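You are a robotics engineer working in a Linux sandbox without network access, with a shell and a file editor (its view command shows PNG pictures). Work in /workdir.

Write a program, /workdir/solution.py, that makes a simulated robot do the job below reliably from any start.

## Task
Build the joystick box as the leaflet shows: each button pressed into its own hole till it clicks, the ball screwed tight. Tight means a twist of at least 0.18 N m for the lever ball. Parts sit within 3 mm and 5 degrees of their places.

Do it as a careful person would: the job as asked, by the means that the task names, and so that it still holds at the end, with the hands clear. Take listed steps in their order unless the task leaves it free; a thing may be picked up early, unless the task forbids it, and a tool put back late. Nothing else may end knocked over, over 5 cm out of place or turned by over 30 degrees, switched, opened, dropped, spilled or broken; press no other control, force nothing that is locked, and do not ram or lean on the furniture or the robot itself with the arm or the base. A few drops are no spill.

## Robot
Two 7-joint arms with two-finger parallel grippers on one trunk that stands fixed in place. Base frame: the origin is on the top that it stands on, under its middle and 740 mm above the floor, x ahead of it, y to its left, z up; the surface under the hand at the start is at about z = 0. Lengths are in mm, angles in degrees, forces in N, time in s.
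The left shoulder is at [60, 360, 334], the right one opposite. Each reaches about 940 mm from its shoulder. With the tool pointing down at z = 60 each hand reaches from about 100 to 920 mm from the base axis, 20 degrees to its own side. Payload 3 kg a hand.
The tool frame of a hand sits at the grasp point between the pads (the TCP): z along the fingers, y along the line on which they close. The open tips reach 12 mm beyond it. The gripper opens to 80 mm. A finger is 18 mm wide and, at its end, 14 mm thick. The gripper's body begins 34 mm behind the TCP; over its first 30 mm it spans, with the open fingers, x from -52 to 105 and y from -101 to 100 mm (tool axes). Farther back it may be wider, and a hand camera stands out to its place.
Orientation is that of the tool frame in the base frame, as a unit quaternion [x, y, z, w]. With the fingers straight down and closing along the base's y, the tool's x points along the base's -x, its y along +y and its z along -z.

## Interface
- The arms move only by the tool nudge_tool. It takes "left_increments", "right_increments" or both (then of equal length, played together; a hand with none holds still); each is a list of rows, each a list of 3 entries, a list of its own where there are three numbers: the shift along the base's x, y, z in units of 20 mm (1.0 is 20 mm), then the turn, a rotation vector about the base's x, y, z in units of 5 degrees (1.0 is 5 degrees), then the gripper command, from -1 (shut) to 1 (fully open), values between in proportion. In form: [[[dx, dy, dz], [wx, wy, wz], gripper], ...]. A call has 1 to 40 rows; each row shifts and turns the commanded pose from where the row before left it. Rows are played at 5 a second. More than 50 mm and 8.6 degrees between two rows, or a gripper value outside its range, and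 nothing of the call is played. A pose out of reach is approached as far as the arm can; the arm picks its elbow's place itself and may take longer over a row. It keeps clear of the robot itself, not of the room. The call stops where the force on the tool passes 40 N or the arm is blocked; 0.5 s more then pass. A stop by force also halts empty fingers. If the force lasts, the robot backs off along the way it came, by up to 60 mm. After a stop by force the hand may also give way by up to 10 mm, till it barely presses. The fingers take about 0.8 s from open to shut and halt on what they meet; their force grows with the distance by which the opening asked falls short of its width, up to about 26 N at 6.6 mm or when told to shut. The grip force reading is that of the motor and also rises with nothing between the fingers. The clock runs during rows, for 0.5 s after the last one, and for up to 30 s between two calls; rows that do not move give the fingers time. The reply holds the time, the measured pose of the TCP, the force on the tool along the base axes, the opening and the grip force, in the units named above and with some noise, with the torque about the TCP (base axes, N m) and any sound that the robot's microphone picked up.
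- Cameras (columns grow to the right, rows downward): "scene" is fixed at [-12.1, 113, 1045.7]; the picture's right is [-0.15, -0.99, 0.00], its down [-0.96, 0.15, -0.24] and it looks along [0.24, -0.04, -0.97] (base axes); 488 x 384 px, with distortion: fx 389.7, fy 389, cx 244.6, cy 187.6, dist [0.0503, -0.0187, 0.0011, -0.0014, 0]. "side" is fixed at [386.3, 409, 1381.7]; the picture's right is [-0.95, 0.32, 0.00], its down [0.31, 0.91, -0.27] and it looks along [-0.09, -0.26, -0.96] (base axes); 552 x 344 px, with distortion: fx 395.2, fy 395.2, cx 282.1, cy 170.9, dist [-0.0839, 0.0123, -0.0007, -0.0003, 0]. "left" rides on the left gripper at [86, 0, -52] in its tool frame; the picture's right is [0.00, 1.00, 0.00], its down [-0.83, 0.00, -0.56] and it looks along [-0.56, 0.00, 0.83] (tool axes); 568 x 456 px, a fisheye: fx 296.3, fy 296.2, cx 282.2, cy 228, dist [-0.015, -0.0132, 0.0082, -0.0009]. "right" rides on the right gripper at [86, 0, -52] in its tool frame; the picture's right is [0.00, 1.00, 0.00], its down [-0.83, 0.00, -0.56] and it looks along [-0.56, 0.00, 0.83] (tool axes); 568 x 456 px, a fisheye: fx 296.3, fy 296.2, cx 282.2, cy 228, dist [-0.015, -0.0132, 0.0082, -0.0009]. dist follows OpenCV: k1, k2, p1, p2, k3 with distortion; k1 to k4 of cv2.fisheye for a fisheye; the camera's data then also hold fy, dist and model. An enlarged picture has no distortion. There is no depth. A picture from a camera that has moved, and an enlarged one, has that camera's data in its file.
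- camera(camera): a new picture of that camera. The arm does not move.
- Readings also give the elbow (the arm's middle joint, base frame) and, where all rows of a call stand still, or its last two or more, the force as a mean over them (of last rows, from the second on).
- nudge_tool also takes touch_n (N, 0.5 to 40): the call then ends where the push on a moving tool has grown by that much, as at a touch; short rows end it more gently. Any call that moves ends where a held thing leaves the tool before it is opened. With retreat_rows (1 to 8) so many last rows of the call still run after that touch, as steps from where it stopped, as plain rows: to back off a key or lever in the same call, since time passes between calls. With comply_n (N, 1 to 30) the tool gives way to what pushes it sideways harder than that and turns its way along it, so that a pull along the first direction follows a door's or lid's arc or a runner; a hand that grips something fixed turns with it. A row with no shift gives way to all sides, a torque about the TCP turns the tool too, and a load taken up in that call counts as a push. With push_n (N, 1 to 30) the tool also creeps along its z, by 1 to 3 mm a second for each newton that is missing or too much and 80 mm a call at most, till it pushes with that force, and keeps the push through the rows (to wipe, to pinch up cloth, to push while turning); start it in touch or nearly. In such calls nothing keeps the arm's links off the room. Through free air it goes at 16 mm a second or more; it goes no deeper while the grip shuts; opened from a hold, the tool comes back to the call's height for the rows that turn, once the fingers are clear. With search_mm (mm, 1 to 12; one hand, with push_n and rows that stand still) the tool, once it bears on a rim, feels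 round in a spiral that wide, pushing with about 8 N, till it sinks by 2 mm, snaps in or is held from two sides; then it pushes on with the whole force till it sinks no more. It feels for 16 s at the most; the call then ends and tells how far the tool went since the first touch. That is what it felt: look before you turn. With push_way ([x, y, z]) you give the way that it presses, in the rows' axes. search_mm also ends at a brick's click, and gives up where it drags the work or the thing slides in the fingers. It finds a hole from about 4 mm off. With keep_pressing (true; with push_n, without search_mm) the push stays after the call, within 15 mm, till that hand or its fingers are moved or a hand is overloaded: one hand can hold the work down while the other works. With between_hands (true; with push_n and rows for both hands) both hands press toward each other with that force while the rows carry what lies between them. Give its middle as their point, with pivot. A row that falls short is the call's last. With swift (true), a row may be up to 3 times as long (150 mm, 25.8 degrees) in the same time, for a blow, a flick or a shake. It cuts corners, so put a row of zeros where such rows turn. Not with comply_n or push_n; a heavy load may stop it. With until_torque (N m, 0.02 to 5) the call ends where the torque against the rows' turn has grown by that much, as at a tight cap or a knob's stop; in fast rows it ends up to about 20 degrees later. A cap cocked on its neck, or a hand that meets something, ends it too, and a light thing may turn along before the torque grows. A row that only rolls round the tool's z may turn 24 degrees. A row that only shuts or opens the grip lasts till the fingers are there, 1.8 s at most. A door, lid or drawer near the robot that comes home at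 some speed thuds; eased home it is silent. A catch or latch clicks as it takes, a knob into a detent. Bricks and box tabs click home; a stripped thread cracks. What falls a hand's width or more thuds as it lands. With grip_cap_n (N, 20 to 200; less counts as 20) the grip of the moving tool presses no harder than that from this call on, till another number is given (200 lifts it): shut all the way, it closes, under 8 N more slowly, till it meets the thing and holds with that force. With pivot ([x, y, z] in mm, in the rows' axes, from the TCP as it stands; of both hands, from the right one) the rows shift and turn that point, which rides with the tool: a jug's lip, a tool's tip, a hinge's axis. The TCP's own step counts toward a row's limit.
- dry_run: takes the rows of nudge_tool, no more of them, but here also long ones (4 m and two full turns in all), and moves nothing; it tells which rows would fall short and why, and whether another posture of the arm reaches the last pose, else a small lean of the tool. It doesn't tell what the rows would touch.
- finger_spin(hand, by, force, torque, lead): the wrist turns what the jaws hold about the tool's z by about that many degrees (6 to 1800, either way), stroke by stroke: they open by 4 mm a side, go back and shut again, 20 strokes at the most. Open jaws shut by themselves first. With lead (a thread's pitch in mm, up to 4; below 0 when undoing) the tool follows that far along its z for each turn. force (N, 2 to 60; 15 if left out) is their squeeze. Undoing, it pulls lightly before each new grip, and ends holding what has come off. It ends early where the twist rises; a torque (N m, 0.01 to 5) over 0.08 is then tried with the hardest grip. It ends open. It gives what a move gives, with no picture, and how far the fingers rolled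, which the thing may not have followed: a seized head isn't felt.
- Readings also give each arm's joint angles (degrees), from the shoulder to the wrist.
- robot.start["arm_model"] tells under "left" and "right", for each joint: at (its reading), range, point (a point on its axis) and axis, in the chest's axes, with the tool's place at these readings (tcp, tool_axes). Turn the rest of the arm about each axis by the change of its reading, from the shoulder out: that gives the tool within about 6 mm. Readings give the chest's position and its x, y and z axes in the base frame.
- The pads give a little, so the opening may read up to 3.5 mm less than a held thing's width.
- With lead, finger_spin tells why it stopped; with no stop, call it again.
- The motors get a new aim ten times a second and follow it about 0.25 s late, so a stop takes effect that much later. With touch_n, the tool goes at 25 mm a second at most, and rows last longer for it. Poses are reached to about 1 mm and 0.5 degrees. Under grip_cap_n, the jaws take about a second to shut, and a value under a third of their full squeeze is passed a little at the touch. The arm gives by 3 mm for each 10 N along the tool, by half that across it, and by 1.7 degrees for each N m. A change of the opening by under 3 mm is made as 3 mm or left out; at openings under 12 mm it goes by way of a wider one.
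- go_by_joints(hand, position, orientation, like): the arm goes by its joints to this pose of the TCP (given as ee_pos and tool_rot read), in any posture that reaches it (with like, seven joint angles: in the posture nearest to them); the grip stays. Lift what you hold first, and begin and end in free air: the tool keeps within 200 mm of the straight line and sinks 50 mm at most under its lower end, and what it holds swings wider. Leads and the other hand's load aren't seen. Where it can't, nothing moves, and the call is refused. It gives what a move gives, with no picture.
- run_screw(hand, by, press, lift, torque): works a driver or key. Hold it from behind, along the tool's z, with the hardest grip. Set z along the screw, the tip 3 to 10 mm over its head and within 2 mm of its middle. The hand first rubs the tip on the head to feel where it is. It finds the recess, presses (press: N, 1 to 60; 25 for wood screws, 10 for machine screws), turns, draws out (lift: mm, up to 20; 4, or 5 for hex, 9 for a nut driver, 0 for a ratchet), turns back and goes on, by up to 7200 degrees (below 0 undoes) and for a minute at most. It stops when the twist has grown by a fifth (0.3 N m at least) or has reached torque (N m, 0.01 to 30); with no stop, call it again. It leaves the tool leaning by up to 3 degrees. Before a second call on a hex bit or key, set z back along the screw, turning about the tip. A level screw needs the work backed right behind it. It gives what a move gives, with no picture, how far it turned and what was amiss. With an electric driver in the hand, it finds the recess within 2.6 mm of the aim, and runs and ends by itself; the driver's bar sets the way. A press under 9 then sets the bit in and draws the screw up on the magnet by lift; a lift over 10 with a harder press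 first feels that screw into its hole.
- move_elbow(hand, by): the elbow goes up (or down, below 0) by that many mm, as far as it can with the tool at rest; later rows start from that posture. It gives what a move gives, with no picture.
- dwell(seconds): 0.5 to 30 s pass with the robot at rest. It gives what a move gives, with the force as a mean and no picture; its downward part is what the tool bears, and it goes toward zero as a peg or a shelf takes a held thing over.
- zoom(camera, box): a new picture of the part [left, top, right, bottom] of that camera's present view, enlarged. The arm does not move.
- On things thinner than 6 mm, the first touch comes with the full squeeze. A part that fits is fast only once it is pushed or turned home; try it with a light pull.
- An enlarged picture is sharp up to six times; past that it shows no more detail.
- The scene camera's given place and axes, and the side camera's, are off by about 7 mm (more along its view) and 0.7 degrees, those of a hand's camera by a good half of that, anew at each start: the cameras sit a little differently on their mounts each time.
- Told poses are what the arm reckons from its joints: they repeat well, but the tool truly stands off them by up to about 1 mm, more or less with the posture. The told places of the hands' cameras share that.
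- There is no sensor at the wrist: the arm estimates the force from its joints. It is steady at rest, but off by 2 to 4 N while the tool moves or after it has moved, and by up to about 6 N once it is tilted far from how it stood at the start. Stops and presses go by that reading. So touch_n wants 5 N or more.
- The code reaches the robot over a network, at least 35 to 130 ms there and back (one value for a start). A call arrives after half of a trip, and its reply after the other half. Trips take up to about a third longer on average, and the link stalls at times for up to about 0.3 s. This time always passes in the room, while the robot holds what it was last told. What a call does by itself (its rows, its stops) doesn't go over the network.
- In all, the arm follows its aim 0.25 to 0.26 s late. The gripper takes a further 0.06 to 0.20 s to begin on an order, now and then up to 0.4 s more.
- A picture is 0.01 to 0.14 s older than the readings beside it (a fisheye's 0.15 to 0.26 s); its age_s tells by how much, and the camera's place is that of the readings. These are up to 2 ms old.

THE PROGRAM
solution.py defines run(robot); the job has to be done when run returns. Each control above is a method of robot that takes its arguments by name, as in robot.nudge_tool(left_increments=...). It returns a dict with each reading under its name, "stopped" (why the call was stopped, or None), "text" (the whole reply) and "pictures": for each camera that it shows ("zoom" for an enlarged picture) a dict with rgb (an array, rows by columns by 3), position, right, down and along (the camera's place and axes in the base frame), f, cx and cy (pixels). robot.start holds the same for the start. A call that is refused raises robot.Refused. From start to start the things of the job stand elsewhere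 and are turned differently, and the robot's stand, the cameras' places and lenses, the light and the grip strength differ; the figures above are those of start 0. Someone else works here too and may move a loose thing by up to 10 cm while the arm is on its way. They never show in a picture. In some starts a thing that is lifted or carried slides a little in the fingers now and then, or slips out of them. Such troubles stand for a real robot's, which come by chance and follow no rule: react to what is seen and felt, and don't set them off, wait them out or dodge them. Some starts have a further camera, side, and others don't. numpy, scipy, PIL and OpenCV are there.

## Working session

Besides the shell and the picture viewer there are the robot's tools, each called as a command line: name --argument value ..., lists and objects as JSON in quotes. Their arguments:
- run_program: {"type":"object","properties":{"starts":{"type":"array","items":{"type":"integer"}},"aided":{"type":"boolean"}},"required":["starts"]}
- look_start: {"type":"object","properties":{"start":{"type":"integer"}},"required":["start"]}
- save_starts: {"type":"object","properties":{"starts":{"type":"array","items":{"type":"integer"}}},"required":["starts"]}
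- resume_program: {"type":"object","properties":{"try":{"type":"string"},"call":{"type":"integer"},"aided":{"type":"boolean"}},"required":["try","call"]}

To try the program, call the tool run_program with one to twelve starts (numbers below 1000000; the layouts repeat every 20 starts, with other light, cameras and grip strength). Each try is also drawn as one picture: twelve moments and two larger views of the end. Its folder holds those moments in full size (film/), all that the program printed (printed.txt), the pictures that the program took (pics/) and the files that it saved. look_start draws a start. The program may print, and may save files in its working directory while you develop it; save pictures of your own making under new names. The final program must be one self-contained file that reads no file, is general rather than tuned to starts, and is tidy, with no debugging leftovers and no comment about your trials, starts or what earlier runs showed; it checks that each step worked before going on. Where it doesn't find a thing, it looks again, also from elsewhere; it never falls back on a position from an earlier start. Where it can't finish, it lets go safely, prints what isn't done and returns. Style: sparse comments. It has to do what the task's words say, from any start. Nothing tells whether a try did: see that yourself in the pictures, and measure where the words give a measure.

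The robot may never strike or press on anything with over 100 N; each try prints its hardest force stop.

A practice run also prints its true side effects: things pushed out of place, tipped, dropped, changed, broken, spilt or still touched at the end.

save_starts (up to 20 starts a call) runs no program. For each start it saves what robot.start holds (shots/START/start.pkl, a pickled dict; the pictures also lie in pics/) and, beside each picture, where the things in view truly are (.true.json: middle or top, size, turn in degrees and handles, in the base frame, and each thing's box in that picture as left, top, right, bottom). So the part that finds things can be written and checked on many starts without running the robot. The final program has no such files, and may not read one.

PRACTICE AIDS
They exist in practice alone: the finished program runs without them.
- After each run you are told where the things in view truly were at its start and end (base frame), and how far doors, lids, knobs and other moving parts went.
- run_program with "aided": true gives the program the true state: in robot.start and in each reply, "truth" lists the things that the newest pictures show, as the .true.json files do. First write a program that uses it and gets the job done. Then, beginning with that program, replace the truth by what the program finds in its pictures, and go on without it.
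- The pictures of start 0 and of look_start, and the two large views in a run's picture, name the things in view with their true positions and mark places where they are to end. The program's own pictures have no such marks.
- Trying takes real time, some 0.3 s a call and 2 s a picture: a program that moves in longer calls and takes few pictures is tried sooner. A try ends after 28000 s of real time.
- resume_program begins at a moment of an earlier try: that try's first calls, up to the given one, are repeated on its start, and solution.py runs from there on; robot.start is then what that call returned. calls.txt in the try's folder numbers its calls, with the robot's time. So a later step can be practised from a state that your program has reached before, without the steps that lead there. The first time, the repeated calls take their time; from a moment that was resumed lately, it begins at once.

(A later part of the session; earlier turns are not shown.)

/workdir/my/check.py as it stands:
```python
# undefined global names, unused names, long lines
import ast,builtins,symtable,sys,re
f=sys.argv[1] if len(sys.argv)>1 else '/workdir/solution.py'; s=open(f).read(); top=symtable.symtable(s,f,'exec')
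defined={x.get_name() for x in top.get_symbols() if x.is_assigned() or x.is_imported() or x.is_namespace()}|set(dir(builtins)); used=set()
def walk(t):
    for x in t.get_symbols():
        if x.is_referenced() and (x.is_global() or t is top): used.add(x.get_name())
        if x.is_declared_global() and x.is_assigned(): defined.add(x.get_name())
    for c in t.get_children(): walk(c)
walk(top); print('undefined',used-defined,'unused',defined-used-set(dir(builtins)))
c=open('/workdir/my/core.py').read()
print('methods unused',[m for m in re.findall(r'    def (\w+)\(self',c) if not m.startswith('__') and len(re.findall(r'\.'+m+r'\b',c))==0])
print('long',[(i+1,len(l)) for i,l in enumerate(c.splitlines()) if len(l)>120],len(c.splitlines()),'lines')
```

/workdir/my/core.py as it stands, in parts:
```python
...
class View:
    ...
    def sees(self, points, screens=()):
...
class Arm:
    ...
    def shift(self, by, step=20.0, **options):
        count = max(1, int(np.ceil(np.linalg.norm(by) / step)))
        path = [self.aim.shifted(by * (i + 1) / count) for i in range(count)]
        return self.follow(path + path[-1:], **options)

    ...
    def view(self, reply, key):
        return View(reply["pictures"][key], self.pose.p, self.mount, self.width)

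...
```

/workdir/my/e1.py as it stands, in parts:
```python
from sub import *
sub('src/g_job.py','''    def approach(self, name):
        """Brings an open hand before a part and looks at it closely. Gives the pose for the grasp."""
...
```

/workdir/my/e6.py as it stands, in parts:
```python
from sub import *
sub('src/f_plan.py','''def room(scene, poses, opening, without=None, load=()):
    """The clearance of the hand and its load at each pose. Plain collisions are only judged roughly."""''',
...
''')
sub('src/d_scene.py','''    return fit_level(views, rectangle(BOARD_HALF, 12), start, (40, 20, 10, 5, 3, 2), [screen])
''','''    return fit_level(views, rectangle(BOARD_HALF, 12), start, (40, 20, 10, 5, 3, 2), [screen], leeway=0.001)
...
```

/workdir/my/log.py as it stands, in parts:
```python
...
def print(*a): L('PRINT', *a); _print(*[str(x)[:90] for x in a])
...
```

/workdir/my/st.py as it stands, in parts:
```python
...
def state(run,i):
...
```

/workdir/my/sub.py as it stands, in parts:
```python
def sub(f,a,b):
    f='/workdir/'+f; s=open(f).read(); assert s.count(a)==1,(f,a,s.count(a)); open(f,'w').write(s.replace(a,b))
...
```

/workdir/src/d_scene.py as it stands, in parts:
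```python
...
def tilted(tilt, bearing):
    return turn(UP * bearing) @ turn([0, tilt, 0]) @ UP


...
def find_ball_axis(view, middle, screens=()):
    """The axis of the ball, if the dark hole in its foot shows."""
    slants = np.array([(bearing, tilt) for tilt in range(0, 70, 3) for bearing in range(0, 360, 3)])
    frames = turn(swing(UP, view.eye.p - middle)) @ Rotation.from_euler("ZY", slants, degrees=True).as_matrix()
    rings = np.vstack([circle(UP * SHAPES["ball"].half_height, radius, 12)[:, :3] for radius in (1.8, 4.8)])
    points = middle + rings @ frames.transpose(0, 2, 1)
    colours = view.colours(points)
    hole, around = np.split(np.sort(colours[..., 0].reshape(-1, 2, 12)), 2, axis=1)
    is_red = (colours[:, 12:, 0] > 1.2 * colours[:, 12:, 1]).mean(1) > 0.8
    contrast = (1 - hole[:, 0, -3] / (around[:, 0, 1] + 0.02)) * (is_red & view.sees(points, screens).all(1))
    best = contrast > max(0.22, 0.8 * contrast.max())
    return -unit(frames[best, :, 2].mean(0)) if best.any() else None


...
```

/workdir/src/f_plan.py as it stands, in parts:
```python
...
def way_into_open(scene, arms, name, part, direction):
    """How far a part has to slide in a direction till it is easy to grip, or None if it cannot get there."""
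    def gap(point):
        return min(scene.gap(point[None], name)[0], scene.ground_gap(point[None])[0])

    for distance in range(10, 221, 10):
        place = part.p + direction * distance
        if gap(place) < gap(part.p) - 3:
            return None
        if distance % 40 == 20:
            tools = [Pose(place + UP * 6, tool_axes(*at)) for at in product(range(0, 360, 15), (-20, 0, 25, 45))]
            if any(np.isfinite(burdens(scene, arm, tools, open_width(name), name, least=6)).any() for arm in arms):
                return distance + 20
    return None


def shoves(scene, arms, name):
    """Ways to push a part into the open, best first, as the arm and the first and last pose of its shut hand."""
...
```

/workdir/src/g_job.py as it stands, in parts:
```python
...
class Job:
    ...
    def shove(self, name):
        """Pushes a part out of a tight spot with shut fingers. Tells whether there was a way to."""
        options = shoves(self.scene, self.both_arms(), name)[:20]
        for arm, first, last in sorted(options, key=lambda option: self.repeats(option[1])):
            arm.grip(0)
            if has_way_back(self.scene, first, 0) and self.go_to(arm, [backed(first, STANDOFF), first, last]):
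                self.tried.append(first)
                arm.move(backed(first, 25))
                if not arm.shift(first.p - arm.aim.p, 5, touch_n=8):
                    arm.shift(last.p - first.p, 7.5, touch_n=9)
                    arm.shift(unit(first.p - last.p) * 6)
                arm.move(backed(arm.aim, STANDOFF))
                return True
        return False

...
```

View /tmp/h.png

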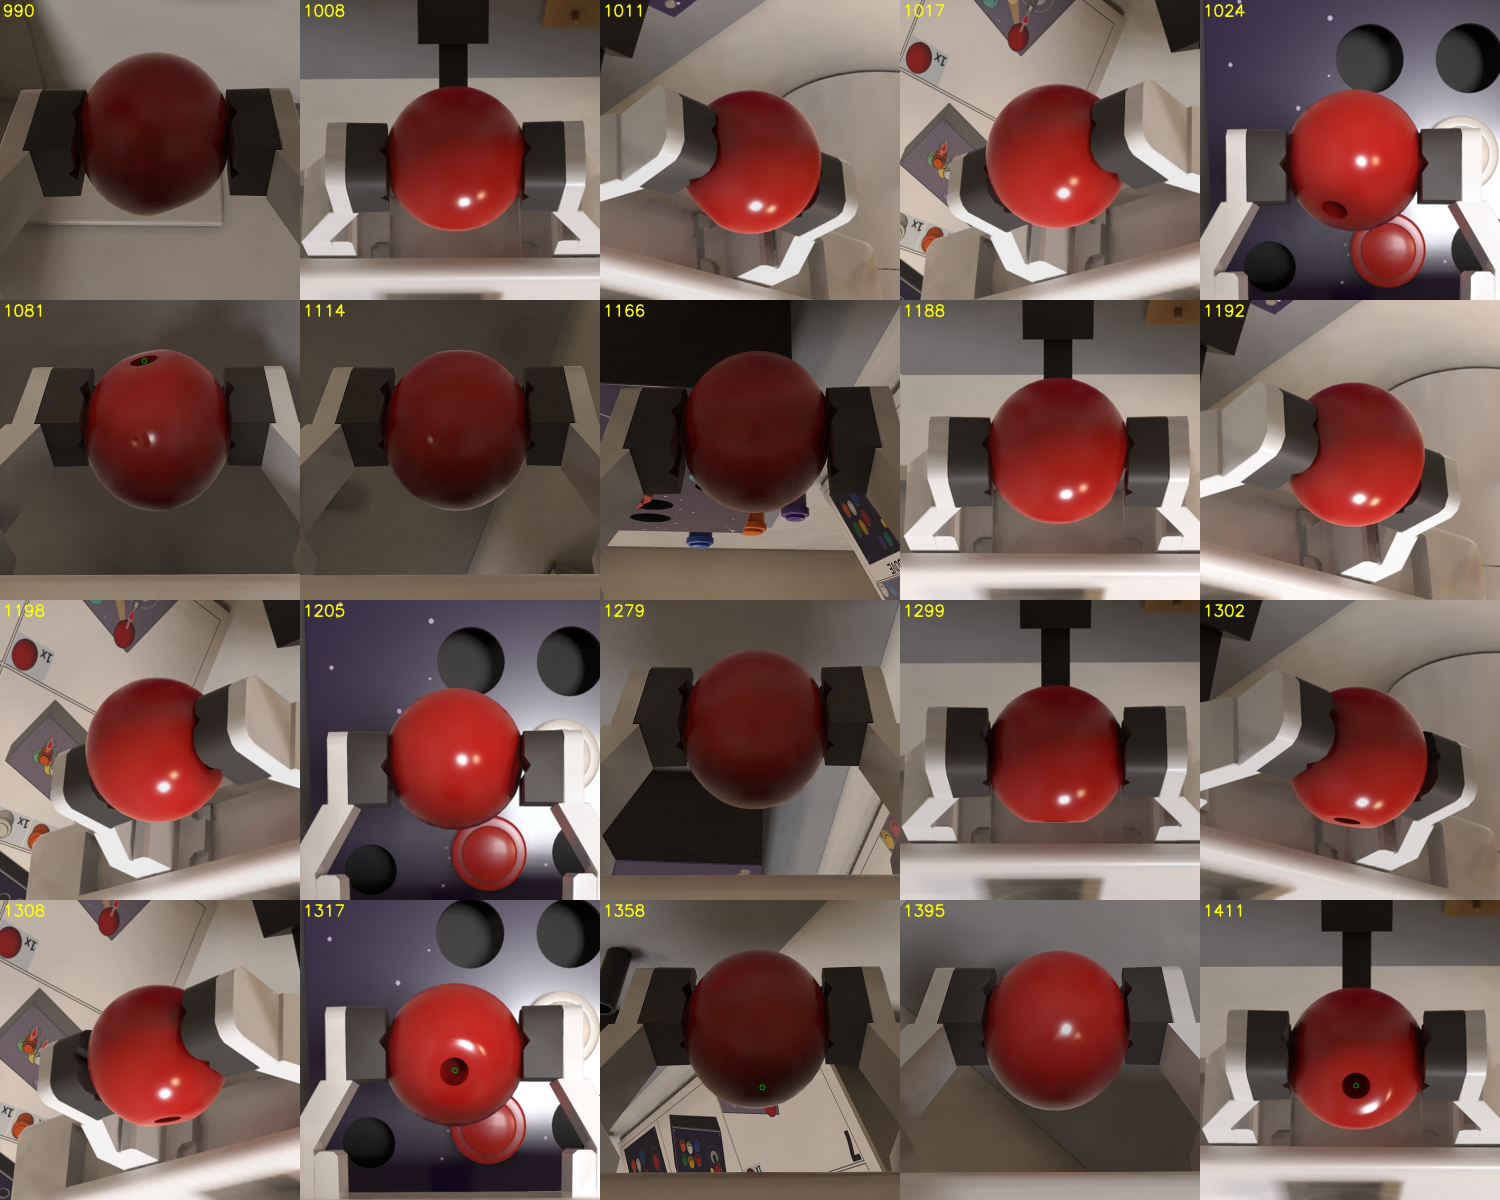

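```bash
cd /workdir/my && cat > e2.py <<'EOF'
from sub import *
sub('src/d_scene.py','''    contrast = (1 - hole[:, 0, -3] / (around[:, 0, 1] + 0.02)) * (is_red & view.sees(points, screens).all(1))
    best = contrast > max(0.22, 0.8 * contrast.max())''','''    contrast = 1 - (hole[:, 0, -3] + 0.02) / (around[:, 0, 1] + 0.02)
    contrast *= is_red & view.sees(points, screens).all(1)
    best = contrast > max(0.15, 0.8 * contrast.max())''')
sub('src/f_plan.py','range(10, 221, 10)','range(10, 301, 10)')
sub('src/g_job.py','arm.shift(last.p - first.p, 7.5, touch_n=9)','arm.shift(last.p - first.p, 9, touch_n=9)')
EOF
python3 e2.py; python3 build.py; cat > d7.py <<'EOF'
from st import *
import time
s,sc,arms=state('037_start663',2); A=list(arms.values())
for b in range(0,360,30): print(b, way_into_open(sc,A,'teal',sc.loose['teal'],sc.board.R@tilted(90,b)),end='; ')
t=time.time(); print(len(shoves(sc,A,'teal')),time.time()-t)
EOF
python3 d7.py
```

```text
0 None; 30 None; 60 None; 90 320; 120 None; 150 None; 180 None; 210 None; 240 None; 270 None; 300 None; 330 None; 0 0.7676951885223389
```

```bash
cd /workdir && cat src/b_shapes.py src/c_view.py; python3 my/build.py log && python3 my/check.py
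```

```text
ORIGIN = Pose(np.zeros(3), np.eye(3))
CAMERA = Pose(np.array([86.0, 0, -52]), np.array([[0, 1, 0], [-0.8267, 0, -0.5626], [-0.5626, 0, 0.8267]]).T)


def pose_along(place, axis):
    return Pose(place, turn(swing(UP, axis + [1e-6, 0, 0])))


def circle(centre, radius, count):
    """Points and tangents of a circle about the z axis."""
    a = np.linspace(0, 2 * np.pi, count, endpoint=False)
    radial = np.c_[np.cos(a), np.sin(a), 0 * a]
    return np.hstack([centre + radius * radial, np.cross(UP, radial)])


def segment(start, end, spacing):
    start, end = np.asarray(start, float), np.asarray(end, float)
    count = max(1, round(np.linalg.norm(end - start) / spacing))
    points = start + (np.arange(count)[:, None] + 0.5) / count * (end - start)
    return np.hstack([points, np.tile(unit(end - start), (count, 1))])


def rectangle(half, spacing, middle=(0, 0)):
    corners = np.array([[1, 1, 0], [-1, 1, 0], [-1, -1, 0], [1, -1, 0]]) * [*half, 0] + [*middle, 0]
    return np.vstack([segment(corners[i - 1], corners[i], spacing) for i in range(4)])


def box_gap(points, low, high):
    beyond = np.maximum(np.subtract(low, points), points - high)
    return np.linalg.norm(np.maximum(beyond, 0), axis=-1) + np.minimum(beyond.max(-1), 0)


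def cylinder_gap(points, radius, low, high):
    flat = np.stack([np.hypot(points[..., 0], points[..., 1]), points[..., 2]], -1)
    return box_gap(flat, [-radius, low], [radius, high])


def box_hides(frame, low, high, eye, points):
    eye = frame.into(eye)
    ray = frame.into(points) - eye + 1e-9
    a, b = (low - eye) / ray, (high - eye) / ray
    enter, leave = np.minimum(a, b).max(-1), np.maximum(a, b).min(-1)
    return (enter < leave) & (enter < 1) & (leave > 0)


class Turned:
    """A part that is round about its z axis, given as (height, radius) corners from foot to top."""

    def __init__(self, corners, bore=0.0, creases=(0, 1), middle=None):
        self.corners = np.array(corners, float)
        self.half_height = middle or self.corners[-1, 0] / 2
        self.corners[:, 0] -= self.half_height
        self.radius, self.bore = self.corners[:, 1].max(), bore
        self.half_size = np.array([self.radius, self.radius, self.half_height])
        closed = np.vstack([[-self.half_height, 0], self.corners, [self.half_height, 0]])
        normals = np.diff(closed, axis=0)[:, ::-1] * [-1, 1]
        self.rims = [(circle(UP * z, r, max(24, round(2.5 * r))), None if i in creases else normals[i:i + 2])
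                     for i, (z, r) in enumerate(self.corners)]
        self.rims += [(circle(UP * z, bore, 24), None) for z in self.corners[[0, -1], 0] if bore]
        levels = np.r_[self.corners[:, 0], np.linspace(-self.half_height, self.half_height, 7)[1:-1]]
        self.skin = np.vstack([circle(UP * z, np.interp(z, *self.corners.T), 24) for z in levels])[:, :3]

    def contours(self, eye):
        lines = []
        for rim, normals in self.rims:
            if normals is not None:
                sight = eye - rim[:, :3]
                facing = np.c_[sight[:, 2], (sight * np.cross(rim[:, 3:], UP)).sum(1)] @ normals.T
                rim = rim[facing.prod(1) < 0]
            lines.append(rim)
        for (z0, r0), (z1, r1) in zip(self.corners, self.corners[1:]):
            if r0 == r1 < np.hypot(*eye[:2]):
                aside = np.degrees(np.arccos(r0 / np.hypot(*eye[:2])))
                for bearing in heading(eye) + np.array([aside, -aside]):
                    point = turn(UP * bearing)[:, 0] * r0
                    lines.append(segment(point + UP * z0, point + UP * z1, 2))
        return lines

    def outline(self, eye):
        """The edges seen from eye, as points and tangents."""
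        edges = np.vstack(self.contours(eye))
        points = edges[:, None, :3]
        probes = points + unit(eye - points) * np.geomspace(0.5, 45, 22)[:, None]
        r = np.hypot(probes[..., 0], probes[..., 1])
        solid = (r < np.interp(probes[..., 2], *self.corners.T, left=0, right=0) - 0.12) & (r > self.bore + 0.12)
        return edges[~solid.any(1)]


class Ball(Turned):
    """A sphere with a flat foot and a threaded hole in it."""

    def __init__(self, radius, foot):
        z = np.linspace(-foot, radius, 12)
        super().__init__(np.c_[z + foot, np.sqrt(radius ** 2 - z ** 2)], middle=foot)
        self.radius = radius

    def contours(self, eye):
        back = self.radius ** 2 / np.linalg.norm(eye)
        ring = circle(UP * back, np.sqrt(self.radius ** 2 - back ** 2), 90)
        ring = (ring.reshape(-1, 3) @ turn(swing(UP, eye)).T).reshape(-1, 6)
        return [ring[ring[:, 2] > -self.half_height]]


def button(hole):
    body, flange, cap = hole - 0.3, hole + 1.9, hole - 2.7
    return Turned([(0, body - 1.2), (2, body), (20, body), (20.01, flange), (25.4, flange), (26.1, flange - 0.6),
                   (26.11, cap), (28.2, cap), (29.3, cap - 1.1), (30, 1)], creases=(0, 2, 3, 6))


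def hole_radius(name):
    return 12.0 if name in SMALL_BUTTONS else 15.0


SHAPES = {name: button(hole_radius(name)) for name in HOLES}
SHAPES["sleeve"] = Turned([(0, 7), (32, 7)], bore=5)
SHAPES["washer"] = Turned([(0, 18.85), (2, 18.85)], bore=7.65)
SHAPES["ball"] = Ball(17.5, 15.5)

BADGE, BADGE_RADIUS = np.array([31.5, 68.7, 0.0]), 8.6
LEAFLET_SLOPE, LEAFLET_LENGTH, LEAFLET_HALF_WIDTH = turn([0, -60, 0]), 308.0, 210.5
PANEL_MIDDLE, PANEL_HALF = (51.0, -135.2), np.array([34.2, 56.8])


def case_edges(filled=()):
    holes = [circle(np.r_[place, 0], hole_radius(name), 32) for name, place in HOLES.items()
             if name not in filled]
    return np.vstack([rectangle(CASE_HALF, 5), circle(BADGE, BADGE_RADIUS, 32), *holes])


def on_leaflet(edges):
    """From the sheet's plane (x up the slope, y across) to the frame at the leaflet's foot."""
    return (edges.reshape(-1, 3) @ LEAFLET_SLOPE.T).reshape(edges.shape)


def hand_boxes(opening):
    """The hand in the tool frame: two pads, their stems, the body and the camera."""
    half = opening / 2
    finger = [((-9, half, -9), (9, half + 14, 12)), ((-10, half + 2, -20), (10, half + 26, -4)),
              ((-10, half + 12, -34), (10, half + 40, -14))]
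    boxes = [(np.minimum(np.multiply(a, m), np.multiply(b, m)), np.maximum(np.multiply(a, m), np.multiply(b, m)))
             for a, b in finger for m in ((1, 1, 1), (1, -1, 1))]
    body = [((-24, -102, -110), (24, 102, -34)), ((-32, -60, -105), (32, 60, -50)),
            ((-52, -20, -86), (-24, 20, -43))]
    return boxes + [tuple(np.array(box, float)) for box in body]


CAMERA_BOXES = [((68, -16, -72), (105, 16, -34)), ((24, -12, -90), (80, 12, -60))]


def tones(light):
    """Brightness and two colour differences, with colour counting for more than shade."""
    mix = np.float32([[0.33, 0.33, 0.33], [1.2, -1.2, 0], [0, -1.2, 1.2]])
    return (light + 0.001) ** 0.35 @ mix.T


class View:
    """A picture of a hand camera, with the pose of the tool that carried it."""

    def __init__(self, picture, tcp, mount, opening):
        self.rgb = picture["rgb"]
        self.light = cv2.GaussianBlur((self.rgb / np.float32(255)) ** 2.2, (0, 0), 0.9)
        self.focal = np.array([picture["f"], picture.get("fy", picture["f"])])
        self.centre = np.array([picture["cx"], picture["cy"]])
        self.dist = picture["dist"] if picture.get("model") == "fisheye" else None
        told = np.array([picture["right"], picture["down"], picture["along"]]).T
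        self.tool = Pose(tcp, Rotation.from_matrix(told @ CAMERA.R.T).as_matrix())
        self.screens = [(self.tool, low - 0.7, high + 0.7) for low, high in hand_boxes(opening)]
        self.set_mount(mount)

    def set_mount(self, mount):
        self.eye = self.tool @ CAMERA.nudged(mount)

    def project(self, points):
        q = self.eye.into(points)
        if self.dist is None:
            flat = q[..., :2] / np.maximum(q[..., 2:], 1e-3)
        else:
            r = np.linalg.norm(q[..., :2], axis=-1, keepdims=True) + 1e-9
            theta = np.minimum(np.arctan2(r, q[..., 2:]), 1.4)
            bend = 1 + sum(k * theta ** (2 * i + 2) for i, k in enumerate(self.dist))
            flat = q[..., :2] / r * theta * bend
        return flat * self.focal + self.centre

    def scale(self, point):
        """Pixels to the millimetre at a point."""
        depth = self.eye.into(point)
        return self.focal[0] / max(depth[2] if self.dist is None else np.linalg.norm(depth), 1)

    def sees(self, points, screens=()):
        pixels, size = self.project(points), np.array(self.rgb.shape[1::-1])
        seen = np.all((pixels >= 3) & (pixels <= size - 4), axis=-1)
        if self.dist is not None:
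            seen &= np.linalg.norm(pixels - self.centre, axis=-1) < 0.51 * size[0]
        for screen in (*self.screens, *screens):
            seen &= ~box_hides(*screen, self.eye.p, points)
        return seen

    def sample(self, pixels):
        pixels = pixels.astype(np.float32)
        return cv2.remap(self.light, pixels[..., 0], pixels[..., 1], cv2.INTER_LINEAR,
                         borderMode=cv2.BORDER_REPLICATE)

    def colours(self, points):
        return self.sample(self.project(points)) ** (1 / 2.2)

    def edges_near(self, points, tangents, reach):
        """The strongest edge within reach mm across each point: pixel, normal and a weight from 0 to 1."""
        pixels = self.project(points)
        along = unit(self.project(points + 0.05 * tangents) - pixels)
        normal = np.c_[along[:, 1], -along[:, 0]]
        span = max(1.5, reach * self.scale(points.mean(0)))
        steps = np.arange(-np.ceil(span) - 3, np.ceil(span) + 3.1, 0.5)
        line = pixels[:, None] + normal[:, None] * steps[:, None]
        lines = np.array([self.sample(line + along[:, None] * side) for side in (-3, -1, 1, 3)])
        profile = lines.mean(0)
        slopes = gaussian_filter1d(tones(lines), 1.5, axis=2, order=1)
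        slope = np.linalg.norm(slopes.mean(0), axis=-1)
        grain = np.sqrt(slopes.var(0).sum(-1).mean(1, keepdims=True))
        inner = slope[:, 1:-1]
        peaks = (inner >= slope[:, :-2]) & (inner >= slope[:, 2:]) & (np.abs(steps[1:-1]) <= span)
        strength = peaks * inner ** 4 / (inner ** 4 + (1.8 * grain) ** 4 + 0.002 ** 4)
        best = (strength * inner ** 0.5 * np.exp(-(steps[1:-1] / span) ** 2)).argmax(1)
        # Blur mixes light, so an edge is placed in linear light.
        rise = (gaussian_filter1d(profile, 1.0, axis=1, order=1) ** 2).sum(-1) ** 2 + 1e-30
        offset = steps[best + 1]
        for _ in range(2):
            pull = rise * np.exp(-((steps - offset[:, None]) / 1.5) ** 2)
            offset = np.clip(pull @ steps / pull.sum(1), steps[best + 1] - 1.5, steps[best + 1] + 1.5)
        return pixels + normal * offset[:, None], normal, strength[np.arange(len(best)), best]


class Match:
    """Edges of a model, paired with those found in a view."""

    def __init__(self, view, pose, edges, reach, screens=()):
        seen = view.sees(pose.out(edges[:, :3]), screens)
        self.view, self.points, self.share = view, edges[seen, :3], seen.mean()
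        self.found, self.normal, self.weight = np.zeros((0, 2)), np.zeros((0, 2)), np.zeros(0)
        self.scale = view.scale(pose.p)
        if seen.any():
            self.found, self.normal, self.weight = view.edges_near(
                pose.out(self.points), edges[seen, 3:] @ pose.R.T, reach)

    def misses(self, pose):
        """How far each edge lies off, in mm."""
        return ((self.view.project(pose.out(self.points)) - self.found) * self.normal).sum(1) / self.scale

    def support(self, pose, within):
        return (self.weight * np.exp(-(self.misses(pose) / within) ** 2)).sum() / (len(self.weight) + 8)


def robust_step(misses, weight, doubts, x, reach):
    """Moves x so that the misses shrink, outliers aside, and the doubts (in sigmas) stay small."""
    def both(x):
        return np.concatenate([misses(x), doubts(x)])

    value = both(x)
    slopes = np.array([both(x + 0.02 * e) - value for e in np.eye(len(x))]).T / 0.02
    step, count = np.zeros(len(x)), len(weight)
    for _ in range(6):
        left = (value + slopes @ step)[:count]
        trust = weight / (1 + (3 * left / reach) ** 2) ** 2 / (0.3 + reach / 2) ** 2
        weighted = slopes.T * np.r_[trust, np.ones(len(value) - count)]
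        step = np.linalg.solve(weighted @ slopes + 1e-4 * np.eye(len(x)), -weighted @ value)
    return x + step


def level_pose(x):
    return Pose(np.array(x[:3], float), turn(UP * x[3]))


def fit_level(views, edges, pose, reaches, screens=(), leeway=0.3):
    """Fits a flat model that lies level, about at the given height. Gives its pose and the support for it."""
    x = np.r_[pose.p, heading(pose.R[:, 0])]
    for reach in reaches:
        matches = [Match(view, level_pose(x), edges, reach, screens) for view in views]
        x = robust_step(lambda x: np.concatenate([m.misses(level_pose(x)) for m in matches]),
                        np.concatenate([m.weight for m in matches]),
                        lambda x: [(x[2] - pose.p[2]) / leeway], x, reach)
    return level_pose(x), max(m.support(level_pose(x), reaches[-1]) for m in matches)


def ground_grid(height, step):
    x, y = np.meshgrid(np.arange(0, 760, step), np.arange(-700, 800, step), indexing="ij")
    return np.stack([x, y, np.full(x.shape, height)], -1).astype(float)


def find_case(view, filled=(), leeway=0.3):
    """Matches a sketch of the case's top at every heading and fits the best guesses."""
    step, half = 4, 44
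    grid = ground_grid(CASE_TOP, step)
    seen = view.sees(grid)
    colour = view.colours(grid)
    colour /= np.median(colour[seen], axis=0)
    darkness = 1 - np.minimum(colour.mean(-1), 1)
    violet = np.clip((colour[..., 2] - colour[..., 1]) / (colour.mean(-1) + 0.1), -0.5, 0.3)
    image = np.dstack([darkness, 2 * violet]) * seen[..., None]
    image = cv2.copyMakeBorder(image.astype(np.float32), *[half] * 4, cv2.BORDER_CONSTANT)
    span = np.arange(-half, half + 1) * step
    flat = np.dstack(np.meshgrid(span, span, indexing="ij"))
    guesses = []
    for yaw in range(-90, 90, 4):
        outside = box_gap(flat @ turn(UP * yaw)[:2, :2], -CASE_HALF, CASE_HALF)
        sketch = 1.0 * ((outside > -40) & (outside < 0)) - 1.3 * ((outside >= 0) & (outside < 22))
        score = cv2.matchTemplate(image, np.dstack([sketch] * 2).astype(np.float32), cv2.TM_CCORR)
        guesses.append((score.max(), yaw, grid[np.unravel_index(score.argmax(), score.shape)]))
    guesses.sort(key=lambda guess: -guess[0])
    fits = [fit_level([view], case_edges(filled), Pose(place, turn(UP * (yaw + flip))),
                      (14, 10, 6, 4, 2.5, 2), leeway=leeway)
            for _, yaw, place in guesses[:3] for flip in (0, 180)]
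    return max(fits, key=lambda fit: fit[1])


def case_in_camera(view):
    """The pose of the case in the frame of a camera that is not calibrated yet, and the support for it."""
    case, x = find_case(view, leeway=10)[0], np.zeros(6)
    for reach in (4, 3, 2, 1.5, 1, 1):
        match = Match(view, case.nudged(x), case_edges(), reach)
        x = robust_step(lambda x: match.misses(case.nudged(x)), match.weight, lambda x: x / 50, x, reach)
    return view.eye.inverse() @ case.nudged(x), match.support(case.nudged(x), 1)


def fit_mount(sightings):
    """Finds how a camera sits on its hand from pairs of the tool's pose and the case's pose in the camera.
    Also gives the pose of the case, and whether the sightings agree."""
    def misses(x):
        case, seen = level_pose(x), [tool @ CAMERA.nudged(x[4:]) @ sighted for tool, sighted in sightings]
        return np.r_[(x[2] - CASE_TOP) / 0.3, x[4:7] / 10, x[7:],
                     np.ravel([((pose.p - case.p) / 0.5, turn_between(case.R, pose.R) / 0.15) for pose in seen])]

    first = sightings[0][0] @ CAMERA @ sightings[0][1]
    fit = least_squares(misses, np.r_[first.p, heading(first.R[:, 0]), np.zeros(6)])
    return fit.x[4:], level_pose(fit.x), np.abs(fit.fun).max() < 4
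undefined set() unused {'collections', 'button'}
methods unused []
long [] 1829 lines
```

run_program --starts '[680,681,682,683,684,685,686,687,688,689]' --aided true

```text
start 680: the program ran to its end; ended at 1248 s after 994 calls; force stops 0; side effects: none; picture: runs/038_start680/film.png
truly, at the start (base frame, mm): shaft sleeve middle [448.0, 341.0, 25.0], turned 175.0 degrees; dust washer middle [325.0, 361.0, 22.0], turned 90.0 degrees; large red arcade button middle [227.0, -95.0, 24.0], turned -146.0 degrees; large yellow arcade button middle [409.0, -63.0, 24.0], turned -78.0 degrees; large green arcade button middle [262.0, -32.0, 24.0], turned 107.0 degrees; large blue arcade button middle [430.0, -226.0, 24.0], turned -94.0 degrees; large white arcade button middle [113.0, -128.0, 15.0], turned 81.0 degrees; large orange arcade button middle [487.0, -134.0, 24.0], turned -144.0 degrees; small teal arcade button middle [316.0, -281.0, 13.0], turned 169.0 degrees; small purple arcade button middle [524.0, -57.0, 24.0], turned -83.0 degrees; lever ball middle [348.0, 472.0, 26.0], turned 154.0 degrees; joystick box leaflet middle [650.0, 135.0, 133.0], turned -90.0 degrees; peg rest middle [325.0, 395.0, 17.0], turned -90.0 degrees; joystick case middle [385.0, 135.0, 55.0], turned -90.0 degrees; grey project board middle [375.0, 135.0, 5.0], turned -90.0 degrees
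truly, at the end (base frame, mm): shaft sleeve middle [371.0, 219.0, 75.0], turned 172.0 degrees; dust washer middle [371.0, 219.0, 60.0], turned 89.0 degrees; large red arcade button middle [389.0, 127.0, 54.0], turned -153.0 degrees; large yellow arcade button middle [401.0, 85.0, 54.0], turned -73.0 degrees; large green arcade button middle [398.0, 43.0, 54.0], turned 108.0 degrees; large blue arcade button middle [345.0, 127.0, 54.0], turned -23.0 degrees; large white arcade button middle [357.0, 85.0, 54.0], turned -133.0 degrees; large orange arcade button middle [354.0, 43.0, 54.0], turned 177.0 degrees; small teal arcade button middle [442.0, 176.0, 54.0], turned 56.0 degrees; small purple arcade button middle [443.0, 136.0, 54.0], turned -141.0 degrees; lever ball middle [372.0, 219.0, 107.0], turned 132.0 degrees
the ball part slipped out of the fingers
the ball part slipped out of the fingers

start 681: the program ran to its end; ended at 1721 s after 1307 calls; force stops 0; side effects: none; picture: runs/038_start681/film.png
truly, at the start (base frame, mm): shaft sleeve middle [516.0, 91.0, 25.0], turned 170.0 degrees; dust washer middle [325.0, 311.0, 22.0], turned 90.0 degrees; large red arcade button middle [210.0, -262.0, 15.0], turned 150.0 degrees; large yellow arcade button middle [440.0, -162.0, 24.0], turned -165.0 degrees; large green arcade button middle [177.0, 11.0, 15.0], turned 27.0 degrees; large blue arcade button middle [433.0, -342.0, 16.0], turned -168.0 degrees; large white arcade button middle [227.0, -206.0, 24.0], turned 78.0 degrees; large orange arcade button middle [257.0, -345.0, 16.0], turned -166.0 degrees; small teal arcade button middle [314.0, -171.0, 24.0], turned 160.0 degrees; small purple arcade button middle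 [512.0, 16.0, 24.0], turned -107.0 degrees; lever ball middle [363.0, 412.0, 26.0], turned -70.0 degrees; joystick box leaflet middle [648.0, 114.0, 133.0], turned -92.0 degrees; joystick case middle [385.0, 85.0, 55.0], turned -90.0 degrees; grey project board middle [375.0, 85.0, 5.0], turned -90.0 degrees
truly, at the end (base frame, mm): shaft sleeve middle [374.0, 172.0, 75.0], turned 144.0 degrees; dust washer middle [374.0, 172.0, 60.0], turned 61.0 degrees; large red arcade button middle [390.0, 80.0, 54.0], turned 148.0 degrees; large yellow arcade button middle [402.0, 38.0, 54.0], turned -154.0 degrees; large green arcade button middle [398.0, -4.0, 54.0], turned -129.0 degrees; large blue arcade button middle [346.0, 80.0, 54.0], turned -56.0 degrees; large white arcade button middle [358.0, 38.0, 54.0], turned 150.0 degrees; large orange arcade button middle [354.0, -4.0, 54.0], turned 110.0 degrees; small teal arcade button middle [444.0, 128.0, 54.0], turned 167.0 degrees; small purple arcade button middle [444.0, 88.0, 54.0], turned -147.0 degrees; lever ball middle [374.0, 172.0, 107.0], turned -91.0 degrees
the green part slipped out of the fingers
the blue part slipped out of the fingers
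the orange part slipped out of the fingers
the orange part slipped out of the fingers
the orange part is no longer where it was seen

start 682: the program ran to its end; ended at 802 s after 646 calls; force stops 0; side effects: none; picture: runs/038_start682/film.png
truly, at the start (base frame, mm): shaft sleeve middle [492.0, 142.0, 25.0], turned -13.0 degrees; dust washer middle [325.0, 311.0, 22.0], turned 90.0 degrees; large red arcade button middle [138.0, -215.0, 15.0], turned 88.0 degrees; large yellow arcade button middle [484.0, -222.0, 24.0], turned 144.0 degrees; large green arcade button middle [183.0, 151.0, 15.0], turned -155.0 degrees; large blue arcade button middle [383.0, -243.0, 24.0], turned -16.0 degrees; large white arcade button middle [229.0, -127.0, 24.0], turned 19.0 degrees; large orange arcade button middle [331.0, -391.0, 15.0], turned -38.0 degrees; small teal arcade button middle [349.0, -100.0, 24.0], turned -20.0 degrees; small purple arcade button middle [508.0, -119.0, 24.0], turned -158.0 degrees; lever ball middle [370.0, 455.0, 26.0], turned 135.0 degrees; peg rest middle [325.0, 345.0, 17.0], turned -90.0 degrees; joystick box leaflet middle [647.0, 79.0, 133.0], turned -90.0 degrees; joystick case middle [385.0, 85.0, 55.0], turned -90.0 degrees; grey project board middle [375.0, 85.0, 5.0], turned -90.0 degrees
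truly, at the end (base frame, mm): shaft sleeve middle [374.0, 174.0, 75.0], turned -61.0 degrees; dust washer middle [374.0, 174.0, 60.0], turned 78.0 degrees; large red arcade button middle [390.0, 82.0, 54.0], turned 109.0 degrees; large yellow arcade button middle [402.0, 40.0, 54.0], turned 156.0 degrees; large green arcade button middle [399.0, -2.0, 54.0], turned 168.0 degrees; large blue arcade button middle [346.0, 82.0, 54.0], turned -27.0 degrees; large white arcade button middle [358.0, 40.0, 54.0], turned 92.0 degrees; large orange arcade button middle [355.0, -2.0, 54.0], turned -82.0 degrees; small teal arcade button middle [444.0, 130.0, 54.0], turned -21.0 degrees; small purple arcade button middle [444.0, 90.0, 54.0], turned -130.0 degrees; lever ball middle [374.0, 174.0, 107.0], turned 96.0 degrees

start 683: the program ran to its end; ended at 841 s after 633 calls; force stops 0; side effects: none; picture: runs/038_start683/film.png
truly, at the start (base frame, mm): shaft sleeve middle [505.0, 216.0, 25.0], turned 128.0 degrees; dust washer middle [325.0, 311.0, 22.0], turned 90.0 degrees; large red arcade button middle [198.0, -265.0, 15.0], turned -46.0 degrees; large yellow arcade button middle [402.0, -281.0, 24.0], turned 164.0 degrees; large green arcade button middle [176.0, -37.0, 15.0], turned -112.0 degrees; large blue arcade button middle [331.0, -175.0, 24.0], turned 1.0 degrees; large white arcade button middle [116.0, -164.0, 15.0], turned 163.0 degrees; large orange arcade button middle [332.0, -339.0, 15.0], turned 44.0 degrees; small teal arcade button middle [492.0, -244.0, 24.0], turned -8.0 degrees; small purple arcade button middle [520.0, -6.0, 24.0], turned -116.0 degrees; lever ball middle [383.0, 389.0, 26.0], turned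 -13.0 degrees; joystick box leaflet middle [650.0, 85.0, 133.0], turned -90.0 degrees; joystick case middle [385.0, 85.0, 55.0], turned -90.0 degrees; grey project board middle [375.0, 85.0, 5.0], turned -90.0 degrees; peg rest middle [325.0, 345.0, 17.0], turned -90.0 degrees
truly, at the end (base frame, mm): shaft sleeve middle [374.0, 171.0, 75.0], turned 64.0 degrees; dust washer middle [374.0, 171.0, 60.0], turned 92.0 degrees; large red arcade button middle [390.0, 79.0, 54.0], turned -39.0 degrees; large yellow arcade button middle [402.0, 37.0, 54.0], turned 168.0 degrees; large green arcade button middle [398.0, -5.0, 54.0], turned -75.0 degrees; large blue arcade button middle [346.0, 79.0, 54.0], turned -40.0 degrees; large white arcade button middle [358.0, 37.0, 54.0], turned -73.0 degrees; large orange arcade button middle [354.0, -5.0, 54.0], turned 25.0 degrees; small teal arcade button middle [444.0, 127.0, 54.0], turned 11.0 degrees; small purple arcade button middle [444.0, 87.0, 54.0], turned -58.0 degrees; lever ball middle [374.0, 171.0, 107.0], turned -39.0 degrees

start 684: the program ran to its end; ended at 1012 s after 824 calls; force stops 0; side effects: none; picture: runs/038_start684/film.png
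truly, at the start (base frame, mm): shaft sleeve middle [434.0, 355.0, 25.0], turned 110.0 degrees; dust washer middle [275.0, 361.0, 22.0], turned 90.0 degrees; large red arcade button middle [248.0, -225.0, 24.0], turned -15.0 degrees; large yellow arcade button middle [442.0, -101.0, 24.0], turned 140.0 degrees; large green arcade button middle [197.0, 5.0, 24.0], turned -168.0 degrees; large blue arcade button middle [367.0, -185.0, 24.0], turned -64.0 degrees; large white arcade button middle [145.0, -215.0, 15.0], turned 167.0 degrees; large orange arcade button middle [352.0, -244.0, 24.0], turned 178.0 degrees; small teal arcade button middle [446.0, -177.0, 24.0], turned 38.0 degrees; small purple arcade button middle [377.0, -49.0, 24.0], turned -45.0 degrees; lever ball middle [298.0, 477.0, 26.0], turned -164.0 degrees; joystick box leaflet middle [593.0, 160.0, 133.0], turned -91.0 degrees; joystick case middle [335.0, 135.0, 55.0], turned -90.0 degrees; peg rest middle [275.0, 395.0, 17.0], turned -90.0 degrees; grey project board middle [325.0, 135.0, 5.0], turned -90.0 degrees
truly, at the end (base frame, mm): shaft sleeve middle [324.0, 223.0, 75.0], turned 175.0 degrees; dust washer middle [324.0, 223.0, 60.0], turned 118.0 degrees; large red arcade button middle [340.0, 131.0, 54.0], turned -18.0 degrees; large yellow arcade button middle [352.0, 89.0, 54.0], turned 143.0 degrees; large green arcade button middle [348.0, 47.0, 54.0], turned -163.0 degrees; large blue arcade button middle [296.0, 131.0, 54.0], turned -108.0 degrees; large white arcade button middle [308.0, 89.0, 54.0], turned -94.0 degrees; large orange arcade button middle [304.0, 47.0, 54.0], turned 146.0 degrees; small teal arcade button middle [394.0, 179.0, 54.0], turned 46.0 degrees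; small purple arcade button middle [394.0, 139.0, 54.0], turned -34.0 degrees; lever ball middle [324.0, 223.0, 107.0], turned 89.0 degrees
the purple part was not gripped

start 685: the program ran to its end; ended at 912 s after 725 calls; force stops 0; side effects: none; picture: runs/038_start685/film.png
truly, at the start (base frame, mm): shaft sleeve middle [459.0, 311.0, 25.0], turned 154.0 degrees; dust washer middle [325.0, 311.0, 22.0], turned 90.0 degrees; large red arcade button middle [194.0, -145.0, 16.0], turned 57.0 degrees; large yellow arcade button middle [440.0, -343.0, 16.0], turned -172.0 degrees; large green arcade button middle [210.0, -26.0, 19.0], turned 100.0 degrees; large blue arcade button middle [466.0, -179.0, 24.0], turned -169.0 degrees; large white arcade button middle [231.0, -271.0, 24.0], turned -82.0 degrees; large orange arcade button middle [459.0, -243.0, 24.0], turned -26.0 degrees; small teal arcade button middle [520.0, -197.0, 24.0], turned -86.0 degrees; small purple arcade button middle [454.0, -103.0, 24.0], turned 81.0 degrees; lever ball middle [490.0, 361.0, 26.0], turned -60.0 degrees; joystick box leaflet middle [646.0, 88.0, 133.0], turned -91.0 degrees; peg rest middle [325.0, 345.0, 17.0], turned -90.0 degrees; joystick case middle [385.0, 85.0, 55.0], turned -90.0 degrees
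truly, at the end (base frame, mm): shaft sleeve middle [374.0, 173.0, 75.0], turned 153.0 degrees; dust washer middle [374.0, 174.0, 60.0], turned 76.0 degrees; large red arcade button middle [390.0, 81.0, 54.0], turned -143.0 degrees; large yellow arcade button middle [402.0, 39.0, 54.0], turned 121.0 degrees; large green arcade button middle [398.0, -3.0, 54.0], turned 175.0 degrees; large blue arcade button middle [346.0, 81.0, 54.0], turned 143.0 degrees; large white arcade button middle [358.0, 39.0, 54.0], turned -4.0 degrees; large orange arcade button middle [354.0, -3.0, 54.0], turned -39.0 degrees; small teal arcade button middle [444.0, 129.0, 54.0], turned -38.0 degrees; small purple arcade button middle [444.0, 89.0, 54.0], turned 89.0 degrees; lever ball middle [374.0, 173.0, 107.0], turned -85.0 degrees

start 686: the program ran to its end; ended at 941 s after 805 calls; force stops 0; side effects: none; picture: runs/038_start686/film.png
truly, at the start (base frame, mm): shaft sleeve middle [519.0, 55.0, 25.0], turned 80.0 degrees; dust washer middle [325.0, 211.0, 22.0], turned 90.0 degrees; large red arcade button middle [248.0, -399.0, 24.0], turned -180.0 degrees; large yellow arcade button middle [365.0, -403.0, 24.0], turned -41.0 degrees; large green arcade button middle [155.0, -122.0, 15.0], turned 83.0 degrees; large blue arcade button middle [336.0, -265.0, 24.0], turned -119.0 degrees; large white arcade button middle [108.0, -232.0, 15.0], turned 30.0 degrees; large orange arcade button middle [480.0, -339.0, 24.0], turned 81.0 degrees; small teal arcade button middle [518.0, -269.0, 24.0], turned 78.0 degrees; small purple arcade button middle [512.0, -79.0, 24.0], turned -70.0 degrees; lever ball middle [424.0, 333.0, 26.0], turned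 -70.0 degrees; joystick box leaflet middle [656.0, -27.0, 133.0], turned -90.0 degrees; joystick case middle [385.0, -15.0, 55.0], turned -90.0 degrees; grey project board middle [375.0, -15.0, 5.0], turned -90.0 degrees; peg rest middle [325.0, 245.0, 17.0], turned -90.0 degrees
truly, at the end (base frame, mm): shaft sleeve middle [371.0, 72.0, 75.0], turned 37.0 degrees; dust washer middle [370.0, 72.0, 60.0], turned 110.0 degrees; large red arcade button middle [387.0, -20.0, 54.0], turned 153.0 degrees; large yellow arcade button middle [399.0, -62.0, 54.0], turned 30.0 degrees; large green arcade button middle [395.0, -104.0, 54.0], turned 132.0 degrees; large blue arcade button middle [343.0, -21.0, 54.0], turned -156.0 degrees; large white arcade button middle [355.0, -63.0, 54.0], turned 91.0 degrees; large orange arcade button middle [351.0, -105.0, 54.0], turned 74.0 degrees; small teal arcade button middle [441.0, 28.0, 54.0], turned 100.0 degrees; small purple arcade button middle [441.0, -12.0, 54.0], turned -22.0 degrees; lever ball middle [371.0, 71.0, 107.0], turned -91.0 degrees
the red part is no longer where it was seen

start 687: the program ran to its end; ended at 1007 s after 747 calls; force stops 0; side effects: none; picture: runs/038_start687/film.png
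truly, at the start (base frame, mm): shaft sleeve middle [480.0, 247.0, 25.0], turned -84.0 degrees; dust washer middle [325.0, 311.0, 22.0], turned 90.0 degrees; large red arcade button middle [194.0, -152.0, 16.0], turned -108.0 degrees; large yellow arcade button middle [283.0, -342.0, 15.0], turned 109.0 degrees; large green arcade button middle [235.0, 178.0, 24.0], turned -65.0 degrees; large blue arcade button middle [405.0, -232.0, 24.0], turned -5.0 degrees; large white arcade button middle [195.0, -259.0, 16.0], turned -105.0 degrees; large orange arcade button middle [353.0, -196.0, 24.0], turned 109.0 degrees; small teal arcade button middle [338.0, -340.0, 15.0], turned -40.0 degrees; small purple arcade button middle [487.0, -117.0, 24.0], turned 47.0 degrees; lever ball middle [365.0, 451.0, 26.0], turned -131.0 degrees; joystick box leaflet middle [641.0, 95.0, 133.0], turned -90.0 degrees; joystick case middle [385.0, 85.0, 55.0], turned -90.0 degrees; grey project board middle [375.0, 85.0, 5.0], turned -90.0 degrees; peg rest middle [325.0, 345.0, 17.0], turned -90.0 degrees
truly, at the end (base frame, mm): shaft sleeve middle [374.0, 172.0, 75.0], turned 179.0 degrees; dust washer middle [374.0, 173.0, 60.0], turned 77.0 degrees; large red arcade button middle [390.0, 81.0, 54.0], turned -55.0 degrees; large yellow arcade button middle [402.0, 39.0, 54.0], turned 137.0 degrees; large green arcade button middle [398.0, -3.0, 54.0], turned -83.0 degrees; large blue arcade button middle [346.0, 81.0, 54.0], turned -50.0 degrees; large white arcade button middle [358.0, 39.0, 54.0], turned -55.0 degrees; large orange arcade button middle [354.0, -3.0, 54.0], turned 79.0 degrees; small teal arcade button middle [444.0, 129.0, 54.0], turned -8.0 degrees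; small purple arcade button middle [444.0, 89.0, 54.0], turned 57.0 degrees; lever ball middle [373.0, 173.0, 107.0], turned -171.0 degrees
the blue part is no longer where it was seen

start 688: the program ran to its end; ended at 826 s after 658 calls; force stops 0; side effects: none; picture: runs/038_start688/film.png
truly, at the start (base frame, mm): shaft sleeve middle [474.0, 269.0, 25.0], turned 5.0 degrees; dust washer middle [325.0, 311.0, 22.0], turned 90.0 degrees; large red arcade button middle [264.0, -302.0, 24.0], turned -85.0 degrees; large yellow arcade button middle [439.0, -148.0, 24.0], turned -93.0 degrees; large green arcade button middle [238.0, -65.0, 24.0], turned 73.0 degrees; large blue arcade button middle [386.0, -162.0, 24.0], turned -116.0 degrees; large white arcade button middle [90.0, -137.0, 15.0], turned 2.0 degrees; large orange arcade button middle [494.0, -222.0, 24.0], turned 34.0 degrees; small teal arcade button middle [452.0, -290.0, 24.0], turned 119.0 degrees; small purple arcade button middle [519.0, 76.0, 24.0], turned -109.0 degrees; lever ball middle [397.0, 304.0, 26.0], turned -163.0 degrees; joystick box leaflet middle [650.0, 85.0, 133.0], turned -90.0 degrees; joystick case middle [385.0, 85.0, 55.0], turned -90.0 degrees
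truly, at the end (base frame, mm): shaft sleeve middle [373.0, 172.0, 75.0], turned 7.0 degrees; dust washer middle [372.0, 172.0, 60.0], turned 91.0 degrees; large red arcade button middle [389.0, 80.0, 54.0], turned -97.0 degrees; large yellow arcade button middle [402.0, 38.0, 54.0], turned -79.0 degrees; large green arcade button middle [398.0, -4.0, 54.0], turned 80.0 degrees; large blue arcade button middle [345.0, 80.0, 54.0], turned -158.0 degrees; large white arcade button middle [358.0, 38.0, 54.0], turned 138.0 degrees; large orange arcade button middle [354.0, -4.0, 54.0], turned 15.0 degrees; small teal arcade button middle [443.0, 128.0, 54.0], turned 137.0 degrees; small purple arcade button middle [443.0, 88.0, 54.0], turned -46.0 degrees; lever ball middle [373.0, 172.0, 107.0], turned -175.0 degrees
the blue part is no longer where it was seen

start 689: the program ran to its end; ended at 1031 s after 863 calls; force stops 0; side effects: none; picture: runs/038_start689/film.png
truly, at the start (base frame, mm): shaft sleeve middle [417.0, 148.0, 25.0], turned -15.0 degrees; dust washer middle [325.0, 211.0, 22.0], turned 90.0 degrees; large red arcade button middle [156.0, -237.0, 15.0], turned -57.0 degrees; large yellow arcade button middle [303.0, -445.0, 16.0], turned 3.0 degrees; large green arcade button middle [198.0, -221.0, 16.0], turned -78.0 degrees; large blue arcade button middle [404.0, -236.0, 24.0], turned -145.0 degrees; large white arcade button middle [304.0, -294.0, 24.0], turned -149.0 degrees; large orange arcade button middle [397.0, -430.0, 19.0], turned -103.0 degrees; small teal arcade button middle [483.0, -298.0, 24.0], turned 127.0 degrees; small purple arcade button middle [469.0, -238.0, 24.0], turned 65.0 degrees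; lever ball middle [396.0, 351.0, 26.0], turned 56.0 degrees; joystick box leaflet middle [647.0, -80.0, 133.0], turned -88.0 degrees; joystick case middle [385.0, -15.0, 55.0], turned -90.0 degrees; grey project board middle [375.0, -15.0, 5.0], turned -90.0 degrees; peg rest middle [325.0, 245.0, 17.0], turned -90.0 degrees
truly, at the end (base frame, mm): shaft sleeve middle [374.0, 73.0, 75.0], turned -16.0 degrees; dust washer middle [374.0, 73.0, 60.0], turned 96.0 degrees; large red arcade button middle [390.0, -19.0, 54.0], turned -21.0 degrees; large yellow arcade button middle [402.0, -61.0, 54.0], turned -160.0 degrees; large green arcade button middle [398.0, -103.0, 54.0], turned -155.0 degrees; large blue arcade button middle [346.0, -19.0, 54.0], turned 168.0 degrees; large white arcade button middle [358.0, -61.0, 54.0], turned -78.0 degrees; large orange arcade button middle [354.0, -103.0, 54.0], turned 36.0 degrees; small teal arcade button middle [444.0, 30.0, 54.0], turned 151.0 degrees; small purple arcade button middle [444.0, -10.0, 54.0], turned 72.0 degrees; lever ball middle [373.0, 73.0, 107.0], turned 33.0 degrees
the green part slipped out of the fingers
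```

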